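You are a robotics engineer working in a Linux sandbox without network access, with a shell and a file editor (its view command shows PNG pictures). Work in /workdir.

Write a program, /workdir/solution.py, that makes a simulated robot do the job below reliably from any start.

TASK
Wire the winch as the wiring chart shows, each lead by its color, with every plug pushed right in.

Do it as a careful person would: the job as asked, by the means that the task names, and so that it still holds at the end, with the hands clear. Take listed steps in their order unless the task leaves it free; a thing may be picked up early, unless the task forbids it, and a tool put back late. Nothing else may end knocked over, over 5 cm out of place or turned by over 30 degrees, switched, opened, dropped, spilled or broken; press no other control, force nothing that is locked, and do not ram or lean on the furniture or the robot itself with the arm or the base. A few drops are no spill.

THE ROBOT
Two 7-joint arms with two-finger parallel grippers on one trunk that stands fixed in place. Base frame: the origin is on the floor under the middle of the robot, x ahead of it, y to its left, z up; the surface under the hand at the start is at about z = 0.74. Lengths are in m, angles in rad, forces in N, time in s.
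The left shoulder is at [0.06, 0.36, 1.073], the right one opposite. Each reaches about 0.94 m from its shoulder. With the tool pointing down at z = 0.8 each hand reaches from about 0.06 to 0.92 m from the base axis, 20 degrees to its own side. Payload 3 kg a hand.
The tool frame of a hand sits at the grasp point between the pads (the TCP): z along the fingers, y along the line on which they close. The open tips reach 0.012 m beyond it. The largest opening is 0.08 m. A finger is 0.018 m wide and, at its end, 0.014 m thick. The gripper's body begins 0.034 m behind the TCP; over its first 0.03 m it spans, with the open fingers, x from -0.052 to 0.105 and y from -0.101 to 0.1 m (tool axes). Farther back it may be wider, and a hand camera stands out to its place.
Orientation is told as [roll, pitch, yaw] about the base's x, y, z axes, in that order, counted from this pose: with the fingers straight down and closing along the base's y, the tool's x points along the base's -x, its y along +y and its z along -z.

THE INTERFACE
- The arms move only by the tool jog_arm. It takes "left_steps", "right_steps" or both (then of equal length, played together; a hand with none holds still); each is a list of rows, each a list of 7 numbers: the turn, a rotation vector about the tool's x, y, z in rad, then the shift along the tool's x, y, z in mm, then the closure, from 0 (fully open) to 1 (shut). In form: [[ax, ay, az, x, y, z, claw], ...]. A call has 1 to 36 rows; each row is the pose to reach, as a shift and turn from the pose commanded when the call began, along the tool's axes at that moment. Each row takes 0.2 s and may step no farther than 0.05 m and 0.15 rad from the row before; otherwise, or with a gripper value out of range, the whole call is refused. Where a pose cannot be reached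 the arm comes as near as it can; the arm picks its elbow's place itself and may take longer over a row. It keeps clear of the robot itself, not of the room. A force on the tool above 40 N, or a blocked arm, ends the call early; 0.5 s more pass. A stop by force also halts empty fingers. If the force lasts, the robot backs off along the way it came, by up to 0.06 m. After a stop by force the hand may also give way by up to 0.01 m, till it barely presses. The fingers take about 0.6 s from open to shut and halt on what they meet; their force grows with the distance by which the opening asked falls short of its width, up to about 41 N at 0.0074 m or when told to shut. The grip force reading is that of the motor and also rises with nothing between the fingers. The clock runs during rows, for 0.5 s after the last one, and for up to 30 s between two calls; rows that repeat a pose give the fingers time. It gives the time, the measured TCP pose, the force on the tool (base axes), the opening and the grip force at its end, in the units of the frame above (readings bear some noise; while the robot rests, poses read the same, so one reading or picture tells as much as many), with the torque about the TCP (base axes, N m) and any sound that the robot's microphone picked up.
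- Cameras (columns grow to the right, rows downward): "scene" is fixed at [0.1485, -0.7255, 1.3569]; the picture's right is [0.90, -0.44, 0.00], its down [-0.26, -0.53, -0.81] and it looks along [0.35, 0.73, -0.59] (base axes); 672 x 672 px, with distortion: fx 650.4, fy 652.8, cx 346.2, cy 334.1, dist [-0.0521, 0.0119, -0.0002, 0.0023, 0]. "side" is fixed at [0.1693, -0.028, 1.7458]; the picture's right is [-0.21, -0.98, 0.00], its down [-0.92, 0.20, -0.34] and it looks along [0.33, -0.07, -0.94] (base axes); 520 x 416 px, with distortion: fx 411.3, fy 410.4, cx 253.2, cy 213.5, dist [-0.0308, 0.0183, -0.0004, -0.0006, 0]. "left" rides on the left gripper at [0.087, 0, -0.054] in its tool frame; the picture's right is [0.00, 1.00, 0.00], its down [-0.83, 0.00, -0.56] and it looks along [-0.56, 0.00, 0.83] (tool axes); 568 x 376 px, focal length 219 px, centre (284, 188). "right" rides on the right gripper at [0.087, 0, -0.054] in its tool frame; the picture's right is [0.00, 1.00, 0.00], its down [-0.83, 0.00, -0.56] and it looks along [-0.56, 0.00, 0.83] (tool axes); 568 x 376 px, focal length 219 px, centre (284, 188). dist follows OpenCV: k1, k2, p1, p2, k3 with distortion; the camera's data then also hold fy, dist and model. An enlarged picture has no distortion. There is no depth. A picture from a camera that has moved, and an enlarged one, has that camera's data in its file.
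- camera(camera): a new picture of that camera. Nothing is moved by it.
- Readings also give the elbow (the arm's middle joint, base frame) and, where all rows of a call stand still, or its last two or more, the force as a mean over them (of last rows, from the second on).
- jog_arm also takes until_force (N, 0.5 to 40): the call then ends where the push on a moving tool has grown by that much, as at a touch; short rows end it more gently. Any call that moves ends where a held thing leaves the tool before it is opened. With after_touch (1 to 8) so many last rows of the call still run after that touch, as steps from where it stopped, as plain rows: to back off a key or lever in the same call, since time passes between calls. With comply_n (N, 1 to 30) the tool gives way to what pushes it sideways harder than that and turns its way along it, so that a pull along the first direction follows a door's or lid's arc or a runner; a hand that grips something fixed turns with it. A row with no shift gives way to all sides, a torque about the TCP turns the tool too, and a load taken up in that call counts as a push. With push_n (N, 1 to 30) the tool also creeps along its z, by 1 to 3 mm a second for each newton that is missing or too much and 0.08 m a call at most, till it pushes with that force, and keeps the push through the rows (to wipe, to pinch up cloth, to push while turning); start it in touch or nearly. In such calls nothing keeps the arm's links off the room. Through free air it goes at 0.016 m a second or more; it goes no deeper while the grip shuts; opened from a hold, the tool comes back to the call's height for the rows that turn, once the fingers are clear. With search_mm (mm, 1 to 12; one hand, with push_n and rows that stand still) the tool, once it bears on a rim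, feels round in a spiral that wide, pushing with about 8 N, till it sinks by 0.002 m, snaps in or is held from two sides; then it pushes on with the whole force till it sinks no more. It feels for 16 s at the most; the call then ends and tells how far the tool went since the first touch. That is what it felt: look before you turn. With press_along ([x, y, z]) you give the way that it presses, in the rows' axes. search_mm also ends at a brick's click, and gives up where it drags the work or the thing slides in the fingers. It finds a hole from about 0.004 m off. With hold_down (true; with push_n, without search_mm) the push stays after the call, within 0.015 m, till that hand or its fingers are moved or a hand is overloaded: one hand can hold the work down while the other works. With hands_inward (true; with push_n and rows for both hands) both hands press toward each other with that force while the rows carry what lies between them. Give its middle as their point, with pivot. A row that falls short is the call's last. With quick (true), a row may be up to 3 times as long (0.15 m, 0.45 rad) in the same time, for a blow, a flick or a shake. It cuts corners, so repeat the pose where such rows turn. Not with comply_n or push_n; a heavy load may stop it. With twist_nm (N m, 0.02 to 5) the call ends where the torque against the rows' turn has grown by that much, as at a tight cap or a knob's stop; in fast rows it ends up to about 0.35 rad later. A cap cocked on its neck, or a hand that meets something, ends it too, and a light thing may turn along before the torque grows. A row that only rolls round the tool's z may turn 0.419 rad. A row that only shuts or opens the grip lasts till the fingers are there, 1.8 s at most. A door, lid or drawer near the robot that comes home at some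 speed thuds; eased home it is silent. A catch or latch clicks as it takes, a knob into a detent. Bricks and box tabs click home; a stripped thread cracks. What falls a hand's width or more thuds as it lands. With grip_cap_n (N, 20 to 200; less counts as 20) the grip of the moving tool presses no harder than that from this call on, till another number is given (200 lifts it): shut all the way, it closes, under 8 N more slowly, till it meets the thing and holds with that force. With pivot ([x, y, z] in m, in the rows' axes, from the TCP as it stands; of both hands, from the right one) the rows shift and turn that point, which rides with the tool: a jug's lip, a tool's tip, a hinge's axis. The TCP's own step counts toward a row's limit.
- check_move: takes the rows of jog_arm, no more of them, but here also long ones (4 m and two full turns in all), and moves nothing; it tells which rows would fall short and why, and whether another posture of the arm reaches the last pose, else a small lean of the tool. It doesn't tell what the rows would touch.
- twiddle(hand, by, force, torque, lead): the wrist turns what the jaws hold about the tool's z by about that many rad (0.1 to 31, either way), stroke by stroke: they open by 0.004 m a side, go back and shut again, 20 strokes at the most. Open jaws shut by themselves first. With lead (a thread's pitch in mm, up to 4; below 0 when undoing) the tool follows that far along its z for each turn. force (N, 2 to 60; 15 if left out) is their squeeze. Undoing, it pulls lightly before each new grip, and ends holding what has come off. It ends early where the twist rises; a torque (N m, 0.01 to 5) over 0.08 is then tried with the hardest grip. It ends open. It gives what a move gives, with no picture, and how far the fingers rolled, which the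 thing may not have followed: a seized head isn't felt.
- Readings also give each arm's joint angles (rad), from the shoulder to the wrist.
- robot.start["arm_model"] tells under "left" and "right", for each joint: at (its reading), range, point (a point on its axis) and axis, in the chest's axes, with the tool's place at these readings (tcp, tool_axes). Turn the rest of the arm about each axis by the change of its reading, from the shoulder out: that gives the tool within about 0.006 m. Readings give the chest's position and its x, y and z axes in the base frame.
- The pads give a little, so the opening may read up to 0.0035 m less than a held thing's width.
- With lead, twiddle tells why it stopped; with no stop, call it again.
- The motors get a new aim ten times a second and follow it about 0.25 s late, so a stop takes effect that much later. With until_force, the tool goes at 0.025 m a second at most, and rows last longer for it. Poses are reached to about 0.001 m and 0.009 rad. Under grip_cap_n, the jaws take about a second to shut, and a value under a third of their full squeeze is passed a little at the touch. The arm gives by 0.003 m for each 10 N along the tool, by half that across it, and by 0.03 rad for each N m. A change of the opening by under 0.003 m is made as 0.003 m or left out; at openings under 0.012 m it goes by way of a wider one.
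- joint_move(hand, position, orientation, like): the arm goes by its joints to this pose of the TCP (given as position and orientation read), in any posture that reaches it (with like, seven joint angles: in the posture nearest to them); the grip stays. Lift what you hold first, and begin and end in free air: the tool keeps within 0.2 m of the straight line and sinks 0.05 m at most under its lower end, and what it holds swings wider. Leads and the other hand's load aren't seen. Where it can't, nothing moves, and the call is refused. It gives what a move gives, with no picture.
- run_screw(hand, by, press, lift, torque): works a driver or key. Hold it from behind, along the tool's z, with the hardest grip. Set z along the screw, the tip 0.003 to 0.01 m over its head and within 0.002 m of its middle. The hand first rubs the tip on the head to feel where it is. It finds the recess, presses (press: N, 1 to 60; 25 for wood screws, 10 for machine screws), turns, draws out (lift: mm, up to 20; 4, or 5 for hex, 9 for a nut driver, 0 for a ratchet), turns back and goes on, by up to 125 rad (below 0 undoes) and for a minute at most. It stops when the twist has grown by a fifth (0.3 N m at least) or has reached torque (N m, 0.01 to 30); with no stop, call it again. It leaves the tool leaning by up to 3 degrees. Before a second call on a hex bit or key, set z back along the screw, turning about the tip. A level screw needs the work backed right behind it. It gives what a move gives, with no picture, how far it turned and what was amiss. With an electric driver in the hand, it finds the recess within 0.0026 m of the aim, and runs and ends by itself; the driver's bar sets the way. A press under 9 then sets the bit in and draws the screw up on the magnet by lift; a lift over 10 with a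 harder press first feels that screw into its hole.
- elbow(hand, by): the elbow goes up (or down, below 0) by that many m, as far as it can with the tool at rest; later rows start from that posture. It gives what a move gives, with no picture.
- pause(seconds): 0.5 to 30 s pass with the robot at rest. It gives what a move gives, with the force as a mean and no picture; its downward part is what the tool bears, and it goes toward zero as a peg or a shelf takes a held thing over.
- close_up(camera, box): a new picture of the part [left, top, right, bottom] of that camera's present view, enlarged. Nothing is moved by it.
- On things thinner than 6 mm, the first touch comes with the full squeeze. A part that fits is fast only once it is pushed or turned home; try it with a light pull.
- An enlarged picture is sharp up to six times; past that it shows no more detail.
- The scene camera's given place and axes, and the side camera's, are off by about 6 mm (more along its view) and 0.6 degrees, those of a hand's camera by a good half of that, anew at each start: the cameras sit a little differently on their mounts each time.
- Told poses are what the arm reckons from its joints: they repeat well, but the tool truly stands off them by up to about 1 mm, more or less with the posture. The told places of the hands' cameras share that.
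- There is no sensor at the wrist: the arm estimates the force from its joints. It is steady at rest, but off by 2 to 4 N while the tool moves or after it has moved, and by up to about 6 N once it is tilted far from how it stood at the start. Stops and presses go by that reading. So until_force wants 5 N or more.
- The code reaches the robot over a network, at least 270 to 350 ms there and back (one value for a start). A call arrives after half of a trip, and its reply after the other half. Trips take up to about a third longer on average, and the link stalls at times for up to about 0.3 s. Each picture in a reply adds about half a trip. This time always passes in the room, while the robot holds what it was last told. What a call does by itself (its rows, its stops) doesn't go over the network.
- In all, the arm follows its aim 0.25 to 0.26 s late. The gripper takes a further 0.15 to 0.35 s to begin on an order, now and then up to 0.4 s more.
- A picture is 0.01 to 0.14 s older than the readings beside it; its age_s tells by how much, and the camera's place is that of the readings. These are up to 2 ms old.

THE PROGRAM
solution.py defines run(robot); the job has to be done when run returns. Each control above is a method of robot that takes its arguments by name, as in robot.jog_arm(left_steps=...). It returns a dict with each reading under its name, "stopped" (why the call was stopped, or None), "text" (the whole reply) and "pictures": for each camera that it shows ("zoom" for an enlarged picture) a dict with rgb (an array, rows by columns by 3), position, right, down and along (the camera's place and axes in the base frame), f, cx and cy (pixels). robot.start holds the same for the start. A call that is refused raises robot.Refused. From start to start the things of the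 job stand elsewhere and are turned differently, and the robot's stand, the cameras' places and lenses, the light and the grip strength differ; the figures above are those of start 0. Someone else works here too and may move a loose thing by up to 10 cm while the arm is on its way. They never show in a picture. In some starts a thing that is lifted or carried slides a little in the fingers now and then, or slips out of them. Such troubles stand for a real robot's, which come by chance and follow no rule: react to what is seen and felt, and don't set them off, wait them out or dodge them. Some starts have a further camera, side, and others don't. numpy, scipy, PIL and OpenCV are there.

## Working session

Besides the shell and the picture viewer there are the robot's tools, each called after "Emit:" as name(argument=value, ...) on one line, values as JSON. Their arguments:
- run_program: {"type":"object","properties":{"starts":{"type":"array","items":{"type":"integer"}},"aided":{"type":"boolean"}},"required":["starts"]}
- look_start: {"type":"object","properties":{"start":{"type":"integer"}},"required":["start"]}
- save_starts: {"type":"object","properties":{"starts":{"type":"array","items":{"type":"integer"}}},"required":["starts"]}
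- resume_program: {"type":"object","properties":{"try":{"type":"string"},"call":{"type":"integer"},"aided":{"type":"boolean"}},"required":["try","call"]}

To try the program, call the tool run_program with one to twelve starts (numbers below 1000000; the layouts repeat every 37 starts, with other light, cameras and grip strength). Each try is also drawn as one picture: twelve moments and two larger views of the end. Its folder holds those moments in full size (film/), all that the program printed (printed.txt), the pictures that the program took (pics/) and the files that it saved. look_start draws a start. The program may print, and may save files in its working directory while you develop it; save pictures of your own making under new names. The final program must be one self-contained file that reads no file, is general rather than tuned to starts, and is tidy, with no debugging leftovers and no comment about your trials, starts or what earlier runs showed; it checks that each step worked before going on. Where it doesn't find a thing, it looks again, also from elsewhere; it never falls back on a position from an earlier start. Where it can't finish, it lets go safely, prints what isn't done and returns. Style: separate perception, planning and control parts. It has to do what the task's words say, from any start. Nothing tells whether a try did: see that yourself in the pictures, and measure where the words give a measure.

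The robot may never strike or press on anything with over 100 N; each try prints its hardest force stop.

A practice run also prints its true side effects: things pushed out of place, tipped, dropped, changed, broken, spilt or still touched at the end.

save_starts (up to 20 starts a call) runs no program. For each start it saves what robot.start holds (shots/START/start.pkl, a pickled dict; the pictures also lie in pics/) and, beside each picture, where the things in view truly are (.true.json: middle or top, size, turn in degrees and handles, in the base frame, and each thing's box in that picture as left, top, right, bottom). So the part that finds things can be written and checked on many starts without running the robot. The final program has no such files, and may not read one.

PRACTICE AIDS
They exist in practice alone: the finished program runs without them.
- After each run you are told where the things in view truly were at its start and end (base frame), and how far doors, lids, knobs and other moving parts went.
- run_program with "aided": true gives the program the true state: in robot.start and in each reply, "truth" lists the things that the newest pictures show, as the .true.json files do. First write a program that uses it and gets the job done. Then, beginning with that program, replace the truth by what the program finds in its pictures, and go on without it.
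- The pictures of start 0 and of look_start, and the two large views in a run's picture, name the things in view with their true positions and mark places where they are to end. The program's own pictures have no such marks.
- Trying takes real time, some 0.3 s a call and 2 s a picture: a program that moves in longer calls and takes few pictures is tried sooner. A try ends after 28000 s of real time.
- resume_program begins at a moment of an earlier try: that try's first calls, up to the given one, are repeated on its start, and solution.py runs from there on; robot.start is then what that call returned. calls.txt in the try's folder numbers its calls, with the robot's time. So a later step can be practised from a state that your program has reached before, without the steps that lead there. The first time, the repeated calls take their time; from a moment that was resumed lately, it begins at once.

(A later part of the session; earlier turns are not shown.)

```bash
cd /workdir/dev; cat p4.py; cat hook.py
```

```text
# ---------------------------------------------------------------------------------------------
# Control
# ---------------------------------------------------------------------------------------------

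OVERVIEW_Z = TABLE_Z + 0.23
RELEASE_OPENING = 0.028     # wide enough to let go, narrow enough to pass between seated plugs
DESCENT = np.r_[np.linspace(0.046, 0.01, 10), np.linspace(0.006, -FEEL, 6)]     # heights over a grasp, slowing
TOUCH_FORCE = 6
PUSH_FORCE = 30
HOME = 0.0025               # a plug is home with its collar no farther than this from the socket
ATTEMPTS = 11


class Mishap(Exception):
    """A step did not work out."""


class Refusal(Mishap):
    """A move could not be made, and nothing has moved."""


class Arm:
    """One arm with its gripper and camera. Rows count from the commanded pose, so that is kept as the aim."""

    def __init__(self, robot, hand):
        self.robot, self.hand, self.reply = robot, hand, robot.start
        self.kinematics = Kinematics(robot.start, hand)
        self.aim, self.closure, self.mount = self.pose, 0.0, np.zeros(6)
        self.first_view = View(robot.start["pictures"][hand], hand, self.pose, self.opening)

    @property
    def pose(self):
        turn = Rotation.from_euler("xyz", self.reply[f"{self.hand}_orientation"])
        return Pose(np.array(self.reply[f"{self.hand}_position"]), turn.as_matrix() @ FINGERS_DOWN)

    @property
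    def opening(self):
        return self.reply[f"{self.hand}_width"]

    def call(self, control, **arguments):
        try:
            return control(**arguments)
        except self.robot.Refused as refusal:
            raise Refusal(f"a call was refused: {refusal}") from refusal

    def jog(self, *goals, opening=None, step=0.04, rest=0, **guard):
        """Straight moves through the goals. With a guard it tells whether the call was stopped early."""
        if opening is not None:
            self.closure = float(np.clip(1 - opening / FULL_OPENING, 0, 1))
        poses = [self.aim]
        for goal in goals or [self.aim]:
            poses += poses[-1].path_to(goal, step, 0.12)
        rows = [[*self.aim.turn_to(pose).tolist(),
                 *(1000 * (pose.position - self.aim.position) @ self.aim.axes).tolist(), self.closure]
                for pose in poses[1:] + poses[-1:] * rest]
        self.reply = self.call(self.robot.jog_arm, **{f"{self.hand}_steps": rows}, **guard)
        stopped = self.reply["stopped"]
        self.aim = self.pose if stopped or "push_n" in guard else poses[-1]
        if not guard and (stopped or np.linalg.norm(self.pose.position - self.aim.position) > 0.006):
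            raise Mishap(f"the {self.hand} hand fell short: {stopped or 'out of reach'}")
        return bool(stopped)

    def swing(self, goal):
        """One move by the joints."""
        joints = self.kinematics.posture(goal)
        if joints is None:
            raise Refusal(f"a pose is out of the {self.hand} hand's reach")
        orientation = Rotation.from_matrix(goal.axes @ FINGERS_DOWN).as_euler("xyz")
        self.reply = self.call(self.robot.joint_move, hand=self.hand, position=goal.position.tolist(),
                               orientation=orientation.tolist(), like=joints.tolist())
        self.aim = self.pose if self.reply["stopped"] else goal
        if self.reply["stopped"]:
            raise Mishap(f"the {self.hand} hand was stopped: {self.reply['stopped']}")

    def travel(self, goal, step=0.45, turn=1.2):
        """A long move by the joints, in parts short enough to stay near the straight line; else straight along it."""
        for pose in self.pose.path_to(goal, step, turn)[:-1]:
            with suppress(Refusal):
                self.swing(pose)
        try:
            self.swing(goal)
        except Refusal:
            self.jog(goal)

    def approach(self, goal):
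        """Travels with the empty hand. Where the wrist has to roll far, it does so high over the table."""
        joints = self.kinematics.posture(goal)
        if joints is not None and abs(joints[6] - self.reply[f"{self.hand}_joint angles"][6]) > 2.2:
            for pose in (self.pose, goal):
                if pose.position[2] < OVERVIEW_Z - 0.05 and self.kinematics.reaches(pose.at_height(OVERVIEW_Z)):
                    self.travel(pose.at_height(OVERVIEW_Z), turn=np.inf)
        self.travel(goal)

    def look(self, points=None):
        """A picture from the hand's camera, enlarged round the points if there are any."""
        if points is None:
            picture = self.call(self.robot.camera, camera=self.hand)["pictures"][self.hand]
        else:
            first, now = self.first_view, self.pose
            pixels = first.project(first.tool.position + (points - now.position) @ now.axes @ first.tool.axes.T)
            size = np.array(first.rgb.shape[1::-1])
            box = np.r_[np.clip(pixels.min(axis=0) - 4, 0, size - 40), np.clip(pixels.max(axis=0) + 4, 40, size)]
            picture = self.call(self.robot.close_up, camera=self.hand, box=box.astype(int).tolist())["pictures"]["zoom"]
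        view = View(picture, self.hand, self.pose, self.opening)
        view.remount(self.mount)
        return view

    def holds(self, grip):
        """Whether the shut fingers stand as far apart as the plug's barrel, or its cable, makes them."""
        return self.closure == 1 and (0.001 if grip.on_cable else 0.0115) < self.opening < 0.016

    def heard_snap(self):
        return "snap" in self.reply["text"]

    def press(self, way):
        """Presses the held plug along this way, feeling for the hole. Tells whether it snapped in."""
        self.jog(rest=4, push_n=PUSH_FORCE, press_along=(way @ self.aim.axes).tolist(), search_mm=6)
        return self.heard_snap()


class Job:
    def __init__(self, robot):
        self.arms = {hand: Arm(robot, hand) for hand in ("left", "right")}
        self.active = None
        self.row = self.wiring = None
        self.places = {}      # colour: where along the row its leftmost loose plug was last seen
        self.gaps = {}        # socket with a plug in it: how far that stands out from home
        self.attempt = 0
        self.pushes = 0

    def use(self, hand):
        """Gives the table to one hand, or to none; the other waits at its side."""
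        if self.active not in (None, hand):
            arm = self.arms[self.active]
            side = arm.kinematics.side
            arm.travel(Pose(np.array([0.45, 0.6 * side, 1.05]), attitude(0.3 * side, LEAN)), step=0.6)
        self.active = hand
        return self.arms.get(hand)

    def go_to(self, pose, *also):
        """Brings an empty hand to the pose: the one at work if it reaches this and the other poses."""
        for hand in sorted(self.arms, key=lambda hand: hand != self.active):
            if self.arms[hand].kinematics.reaches(pose, *also):
                arm = self.use(hand)
                arm.approach(pose)
                return arm
        raise Mishap("a pose is out of both hands' reach")

    def survey(self):
        """Finds the sockets, calibrates both cameras on them and reads the chart."""
        for ahead, aside in ((0.48, 0.0), (0.48, 0.12), (0.48, -0.12), (0.56, 0.05), (0.42, -0.05)):
            views = []
            for arm in self.arms.values():
                across = aside + 0.28 * arm.kinematics.side
                arm.jog(Pose(np.array([ahead, across, 1.02]), attitude(0, 0.3, camera_ahead=False)))
                views += [arm.look(around(np.array([ahead + 0.24, across + half, SOCKET_Z]), 0.1, 0.16, 0.012))
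                          for half in (-0.15, 0.15)]
            row = find_row(views)
            if row:
                break
        else:
            raise Mishap("the sockets were not all found")

        def stand(depth, along, height):
            point = row.point(depth, along - 0.6 * row.origin[1], height)
            return point + max(0.0, 0.45 - point[0]) * row.inward

        def half_row(side):
            return around(row.point(0, 0.11 * side, SOCKET_Z), 0.02, 0.2, 0.02)

        for arm in self.arms.values():
            side = arm.kinematics.side
            arm.jog(Pose(stand(-0.16, 0.34 * side, 0.96), attitude(row.heading - 0.5 * side, 0.15, camera_ahead=False)))
            views.append(arm.look(half_row(side)))
        for hand in ("right", "left"):
            arm = self.use(hand)
            side = arm.kinematics.side
            arm.travel(Pose(stand(-0.2, 0.09 * side, 0.9), attitude(row.heading, 1.1)), turn=np.inf)
            views.append(arm.look(half_row(side)))
            arm.travel(Pose(stand(-0.24, 0.04 * side, 1.0), attitude(row.heading, 1.4)))
            views.append(arm.look(around(row.point(0.1, 0, 0.93), 0.1, 0.25, 0.12)))
            self.wiring = self.wiring or read_chart(views[-1], row)
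        self.row, mounts = adjust_row(views, row)
        for hand, arm in self.arms.items():
            arm.mount = mounts[hand]
        for depth, along in ((-0.15, 0.0), (-0.2, 0.1), (-0.2, -0.1)):
            if not self.wiring:
                arm = self.go_to(Pose(stand(depth, along, 1.05), attitude(row.heading, 1.4)))
                self.wiring = read_chart(arm.look(around(row.point(0.2, 0, 0.95), 0.05, 0.22, 0.12)), self.row)
        if not self.wiring:
            raise Mishap("the chart could not be read")

    def socket_plug(self, index):
        """The plug that belongs in a socket, as it stands when it is home."""
        return Plug(self.wiring[index], self.row.sockets[index] - COLLAR * self.row.inward, self.row.heading)

    def is_home(self, index):
        return self.gaps.get(index, np.inf) <= HOME

    def seated_plugs(self):
        return [replace(self.socket_plug(index), centre=self.socket_plug(index).at(-gap))
                for index, gap in self.gaps.items()]

    def find(self, colour):
        """Looks for a lead where it was last seen, then all over the table. Gives its loose plugs and the sight."""
        known = [self.places[colour] + offset for offset in np.roll((-0.03, 0.09, -0.12), -self.attempt)[:2]
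                 if colour in self.places]
        for depth, along in [(-0.17, along) for along in known] + list(product((-0.17, -0.25), (0.2, -0.2, 0.45, -0.45))):
            pose = Pose(self.row.point(depth, along, OVERVIEW_Z), attitude(self.row.heading, LEAN))
            try:
                sight = scan_table(self.go_to(pose).look(), self.row, self.seated_plugs())
            except Mishap:
                continue
            for plug in sorted(sight.plugs, key=lambda plug: self.row.along(plug.centre)):
                self.places[plug.colour] = self.row.along(plug.centre)
            if any(plug.colour == colour for plug in sight.plugs):
                return left_to_right([plug for plug in sight.plugs if plug.colour == colour]), sight
        raise Mishap(f"no loose {colour} plug was seen")

    def crosses_wiring(self, start, end):
        low, high = (end, start - 0.05) if end < start else (start + 0.05, end)
        return any(low < self.row.places[index] < high for index in self.gaps)

    def plan(self, hands, plugs, sight, errand):
        arms = {hand: self.arms[hand].kinematics for hand in hands}
        transfer = plan_transfer(arms, self.row, plugs, sight, self.seated_plugs(), errand, max(0, self.attempt - 1))
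        if transfer is None:
            raise Mishap(f"no hand can take the {plugs[0].colour} plug")
        return transfer

    def take(self, rough, sight, errand):
        """Measures the plug of a roughly planned transfer from close by and lifts it. Gives the exact transfer."""
        arm, colour = self.use(rough.hand), rough.plug.colour
        arm.approach(rough.grasp.pose.shifted(HOVER * UP))
        plug = measure_plug(arm.look(around(rough.plug.centre, 0.048, 0.048, 0.008)), rough.plug)
        if plug is None:
            raise Mishap(f"the {colour} plug is not where it was")
        others = [other for other in sight.plugs if other is not rough.plug]
        transfer = self.plan([rough.hand], [plug], replace(sight, plugs=others), errand)
        grasp = transfer.grasp
        if np.linalg.norm(arm.aim.turn_to(grasp.pose)) > 0.35:
            arm.approach(grasp.pose.shifted(HOVER * UP))
        arm.jog(grasp.pose.shifted(0.05 * UP), opening=grasp.opening, rest=2)
        arm.jog(*(grasp.pose.shifted(height * UP) for height in DESCENT), until_force=TOUCH_FORCE)
        if arm.pose.position[2] > grasp.pose.position[2] + 0.007:
            raise Mishap(f"something lies in the fingers' way to the {colour} plug")
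        arm.jog(arm.aim.at_height(arm.pose.position[2] + 0.0005), opening=0)
        if not arm.holds(grasp.grip):
            raise Mishap(f"the fingers missed the {colour} plug")
        raised = arm.aim.shifted(0.01 * UP)
        arm.jog(raised, self.drawn_back(raised), self.drawn_back(raised).at_height(max(DRAG_Z, raised.position[2])))
        return transfer

    def drawn_back(self, pose):
        """The pose, moved clear of the seated plugs."""
        return pose.shifted(min(0, -0.11 - self.row.depth(pose.position)) * self.row.inward)

    def carry(self, transfer, way):
        arm = self.arms[transfer.hand]
        for pose in way:
            self.places[transfer.plug.colour] = self.row.along((arm.pose.position + pose.position) / 2)
            arm.travel(pose, step=0.25)
            if not arm.holds(transfer.grasp.grip):
                raise Mishap(f"the {transfer.plug.colour} plug slipped in the fingers")
        self.places[transfer.plug.colour] = self.row.along(arm.pose.position)

    def let_go(self):
        """Lays down what the hand at work holds, and lifts the open hand."""
        arm = self.arms[self.active]
        if arm.closure == 1 and arm.opening > 0.001 and arm.pose.position[2] > LYING_Z + 0.02:
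            with suppress(Mishap):
                low = self.drawn_back(arm.pose).at_height(LYING_Z + 0.03)
                if np.linalg.norm(low.position - arm.pose.position) > 0.06:
                    arm.travel(low.at_height(DRAG_Z), step=0.25)
                arm.jog(low, low.at_height(LYING_Z + 0.0095), step=0.006, until_force=TOUCH_FORCE)
        with suppress(Mishap):
            arm.jog(opening=max(arm.opening, RELEASE_OPENING), rest=1)
        with suppress(Mishap):
            arm.jog(arm.aim.at_height(max(arm.aim.position[2], LYING_Z + HOVER + 0.01)))

    def push_home(self, arm, grip, index):
        """Pushes the held plug into the socket in front of it and lets go. One that is not fast is drawn back."""
        row = self.row
        self.pushes += 1
        if not arm.press(row.inward):
            if row.depth(arm.pose.position) > row.depth(entry_pose(row, index, grip, -0.015).position):
                arm.jog(arm.aim.shifted(0.025 * row.inward), step=0.002, until_force=PUSH_FORCE + 5)
            if not arm.heard_snap():
                if not arm.jog(entry_pose(row, index, grip, 0.035), step=0.004, until_force=2 * TOUCH_FORCE):
                    return False
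                arm.press(row.inward)
        self.gaps[index] = 0.0
        arm.jog(opening=RELEASE_OPENING, rest=1)
        arm.jog(arm.aim.shifted(0.035 * UP - 0.015 * row.inward), self.inspection_pose(index))
        return True

    def insert(self, transfer, index):
        """Measures how the plug sits in the fingers, lines it up and pushes it home. Tells whether it went in."""
        arm, grip, row = self.arms[transfer.hand], transfer.grasp.grip, self.row
        for _ in range(2):
            expected = Plug(self.wiring[index], arm.pose.position + grip.back * row.inward - grip.above * UP, row.heading)
            held = measure_held(arm.look(around(expected.centre, 0.048, 0.02, 0.008)), expected)
            grip = held and grip.corrected(arm.pose.position, held)
            if not (grip and grip.suits_socket):
                return False
            arm.jog(entry_pose(row, index, grip, 0.008))
            if self.push_home(arm, grip, index):
                return True
        return False

    def plug_in(self, index):
        """One try at getting a loose plug into a socket. It may end with the plug laid down for another grip."""
        colour, row = self.wiring[index], self.row
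        partner = next((other for other in self.gaps if self.wiring[other] == colour), None)
        if self.attempt in (3, 7) and colour in self.places and self.make_room(index, partner):
            return
        plugs, sight = self.find(colour)
        if partner is not None:
            errand = Errand(row.places[partner] - TRAIL, index, tethered=True)
        elif self.crosses_wiring(self.places[colour], row.places[index]):
            errand = Errand(row.places[index] - 0.07, index, hanging=True)
        elif crossed(plugs) and self.attempt < 2:
            errand = Errand(self.places[colour], hanging=True)
        else:
            errand = Errand(row.places[index], index)
        if errand.socket is not None:
            plugs = plugs[:1]       # taken by its right plug, a lead would trail to the left, under the wired ones
        transfer = self.take(self.plan(self.arms, plugs, sight, errand), sight, errand)
        self.carry(transfer, transfer.way)
        if transfer.to_socket:
            if self.insert(transfer, index):
                self.places[colour] = row.places[index] - TRAIL
                return
            print(f"The {colour} plug did not go in; taking it anew.")
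            self.carry(transfer, [transfer.spot])
        self.let_go()

    def inspection_pose(self, index):
        return Pose(self.row.sockets[index] - 0.095 * self.row.inward + 0.07 * UP, attitude(self.row.heading, LEAN))

    def inspect(self, index):
        """Measures how far a socket's plug stands out, and forgets the plug if it is not there."""
        pose, plug, arm = self.inspection_pose(index), self.socket_plug(index), self.arms.get(self.active)
        if arm is None or np.linalg.norm(arm.pose.position - pose.position) > 0.01:
            arm = self.go_to(pose)
        self.gaps[index] = seating_gap(arm.look(around(plug.at(-0.02), 0.045, 0.04, 0.008)), plug)
        if self.gaps[index] is None:
            del self.gaps[index]

    def grip_seated(self, index):
        """Shuts a hand on the plug that stands in a socket."""
        grip = Grip.from_table()
        pose = grip.pose(self.socket_plug(index).at(-self.gaps[index]), self.row.heading)
        arm = self.go_to(self.inspection_pose(index), entry_pose(self.row, index, grip, -0.04))
        arm.jog(pose.shifted(0.035 * UP - 0.015 * self.row.inward), opening=RELEASE_OPENING, rest=2)
        arm.jog(pose, step=0.005, until_force=TOUCH_FORCE)
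        arm.jog(opening=0)
        return arm, Grasp(pose, self.row.heading, RELEASE_OPENING, grip, 0)

    def push_again(self, index):
        """Takes a plug that is only partly in its socket, and pushes it home."""
        arm, grasp = self.grip_seated(index)
        if not (arm.holds(grasp.grip) and self.push_home(arm, grasp.grip, index)):
            del self.gaps[index]
            raise Mishap(f"the {self.wiring[index]} plug could not be pushed home")

    def lay_out_anew(self, index):
        """Pulls a lead's one seated plug, and lifts the lead high to free its other plug before laying it down."""
        print(f"Laying the {self.wiring[index]} lead out anew.")
        arm, grasp = self.grip_seated(index)
        errand = Errand(self.row.places[index] - TRAIL, hanging=True)
        transfer = route(arm.hand, arm.kinematics, self.row, self.socket_plug(index), grasp, errand)
        pulled = entry_pose(self.row, index, grasp.grip, 0.035)
        if transfer and arm.holds(grasp.grip) and not arm.jog(pulled, step=0.003, until_force=PUSH_FORCE + 8):
            del self.gaps[index]
            self.carry(transfer, [self.drawn_back(pulled)] + transfer.way)
        else:
            arm.jog(opening=RELEASE_OPENING, rest=1)
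        self.let_go()

    def draw_aside(self, colour, at_least_to=np.inf):
        """Moves a loose lead some way to the right, if there is room. Tells whether it was moved."""
        return not self.shift(colour, max(min(self.places[colour] - 0.15, at_least_to), waiting_place(self.row)))

    def make_room(self, index, partner):
        """Frees a plug that cannot be taken, by moving its own lead or a loose one near it. Tells whether it did."""
        colour, wired = self.wiring[index], {self.wiring[other] for other in self.gaps}
        if partner is None:
            return self.draw_aside(colour, self.row.places[index])
        near = [name for name, place in self.places.items()
                if name not in wired and place < self.row.places[0] and abs(place - self.places[colour]) < 0.15]
        if not any(map(self.draw_aside, near)):
            self.lay_out_anew(partner)
        return True

    def connect(self, *sockets):
        """One step toward having the plugs home in these sockets, in turn. Tells whether that is seen to be so."""
        index = next((index for index in sockets if not self.is_home(index)), sockets[-1])
        if index not in self.gaps:
            self.plug_in(index)
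        elif self.gaps[index] > HOME:
            self.push_again(index)
        if index in self.gaps:
            self.inspect(index)
        return all(map(self.is_home, sockets))

    def wire(self, first, second):
        self.persist(self.connect, first)
        if first in self.gaps:
            self.persist(self.connect, first, second)

    def shift(self, colour, place):
        """One try at getting a lead's left plug to a place along the row. Tells whether it lies there already."""
        plugs, sight = self.find(colour)
        start = self.places[colour]
        if abs(start - place) < 0.06:
            return True
        hanging = self.crosses_wiring(start, place)
        if place > start:
            errand = Errand(place, hanging=hanging, overshoot=0.04)
        else:
            plugs, errand = plugs[::-1], Errand(place - TRAIL, hanging=hanging)
        rough = self.plan(self.arms, plugs, sight, errand)
        if abs(self.row.along(rough.spot.position - rough.plug.centre + self.row.origin)) < 0.04:
            return True
        transfer = self.take(rough, sight, errand)
        self.carry(transfer, transfer.way)
        self.let_go()
        return False

    def persist(self, step, *arguments):
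        """Repeats a step until it tells that it is finished, letting go after every mishap."""
        for self.attempt in range(ATTEMPTS):
            try:
                if step(*arguments):
                    return
            except Mishap as mishap:
                print(f"Trying again: {mishap}.")
                self.let_go()

    def work(self):
        self.survey()
        order = work_order(self.wiring)
        for colour in COLOURS:
            if colour not in self.places:
                self.persist(self.find, colour)
        parked = parking_places(order, self.places, self.row)
        for colour, place in parked.items():
            self.persist(self.shift, colour, place)
        for colour, sockets in order.items():
            if parked.pop(colour, None) is not None:
                while parked:
                    self.persist(self.shift, parked.popitem()[0], waiting_place(self.row))
            self.wire(*sockets)
        for _ in range(3):      # go over all sockets until none needs another push
            pushes = self.pushes
            for sockets in reversed(order.values()):
                self.wire(*sockets)
            if self.pushes == pushes:
                break

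    def finish(self):
        """Takes the hands clear and tells what is not done."""
        if self.active:
            self.let_go()
            with suppress(Mishap):
                self.use(None)
        missing = [f"{colour} in socket {index + 1} from the left" for index, colour in enumerate(self.wiring or [])
                   if not self.is_home(index)]
        if not self.wiring:
            print("Not done: no lead is plugged in.")
        else:
            print(f"Not done: {', '.join(missing)}." if missing else "All plugs are home.")


def run(robot):
    job = Job(robot)
    try:
        job.work()
    except Mishap as mishap:
        print(f"Stopping: {mishap}.")
    job.finish()


# ===== development hook: logs calls, keeps pictures =====
import pickle as _pk, time as _tm, traceback as _tb
_LOG=open('log.txt','w'); _N=[0]; _TRUTH=[None]; _T0=_tm.time()
np.set_printoptions(precision=4,suppress=True,linewidth=220)
def _log(*a):
    print(*a,file=_LOG); _LOG.flush()
_print=print
def print(*a,**k):
    if 'file' not in k: _log('PRINT',*a)
    _print(*a,**k)
_call=Arm.call
def _logged(self,control,**kw):
    _N[0]+=1; t=_tm.time()
    if _N[0]>650: raise SystemError('development limit of calls')
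    try: L=_call(self,control,**kw)
    except Mishap as m:
        _log(_N[0],'REFUSED',m); raise
    _TRUTH[0]=L.get('truth'); h=self.hand
    if 'camera' not in kw:
        ex=[l for l in L['text'].split('\n') if not l.startswith(('left_','right_','chest','t:','left joints','right joints'))]
        kind='jm' if 'like' in kw else 'jog%d'%len(kw[h+'_steps'])
        _log(_N[0],kind,h[0],'t',L['t'],L[h+'_position'],L[h+'_orientation'],'w',L[h+'_width'],'F',L[h+'_wrist_force'],'q',np.round(L[h+'_joint angles'],2).tolist(),'real %.0f'%(_tm.time()-t),[e[:90] for e in ex] or '')
    return L
Arm.call=_logged
_look=Arm.look
def _kept(self,points=None):
    import sys
    v=_look(self,points); v.truth=_TRUTH[0]; who=sys._getframe(1).f_code.co_name
    name=f'v{_N[0]:03d}_{who}'
    _pk.dump(dict(rgb=v.rgb.astype(np.uint8),position=v.told_position,right=v.told_axes[:,0],down=v.told_axes[:,1],along=v.told_axes[:,2],f=v.focal,cx=v.middle[0],cy=v.middle[1],hand=v.hand,tool=(v.tool.position,v.tool.axes),opening=v.opening,mount=self.mount,truth=v.truth,points=points,row=_JOB[0].row and (_JOB[0].row.sockets,_JOB[0].row.heading),home=sorted(_JOB[0].gaps)),open(name+'.pkl','wb'))
    _log(_N[0],'look',name,'f=%.0f'%v.focal); return v
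Arm.look=_kept
def _short(x):
    if isinstance(x,Plug): return f'<{x.colour} {np.round(x.centre,4).tolist()} h={np.degrees(x.heading):.1f} p={np.degrees(x.pitch):.1f} s={x.score:.2f}>'
    if isinstance(x,Transfer): return f'<T {x.hand} sock={x.to_socket} open={x.grasp.opening:.3f} lean={x.grasp.grip.lean} back={x.grasp.grip.back} ahead={x.grasp.grip.camera_ahead} {x.plug.colour} h={np.degrees(x.plug.heading):.0f} skew={np.degrees(x.grasp.heading-x.plug.heading):.0f} way={[np.round(p.position,2).tolist() for p in x.way]}>'
    if isinstance(x,Sight): return _short(x.plugs)
    if isinstance(x,Row): return f'<Row {x.heading:.4f} {x.sockets.mean(0)} {np.round(x.sockets[:,1],4).tolist()}>'
    if isinstance(x,(list,tuple)): return '['+', '.join(_short(a) for a in x)+']'
    return str(x)
def _trace(name):
    f=globals()[name]
    def g(*a,**k):
        t=_tm.time(); r=f(*a,**k)
        tr=''
        if name in('measure_plug','measure_held','seating_gap') and getattr(a[0],'truth',None):
            col=[x for x in a if isinstance(x,Plug)][0].colour
            tr=' TRUE '+str([(q['centre'],q['yaw']+90,q['tilt']) for q in a[0].truth if q['name']==col+' bullet plug'])
        _log('   ',name,'%.1fs'%(_tm.time()-t),_short(r),tr); return r
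    globals()[name]=g
for _n in('find_row','adjust_row','read_chart','scan_table','measure_plug','measure_held','seating_gap','plan_transfer','parking_places'):
    if _n in globals(): _trace(_n)
_JOB=[None]; _init=Job.__init__
def _init2(self,robot):
    _JOB[0]=self; _init(self,robot)
Job.__init__=_init2
_run=run
def run(robot):
    try: _run(robot)
    except Exception:
        _log(_tb.format_exc()); raise
    _log('real total %.0f'%(_tm.time()-_T0))
```

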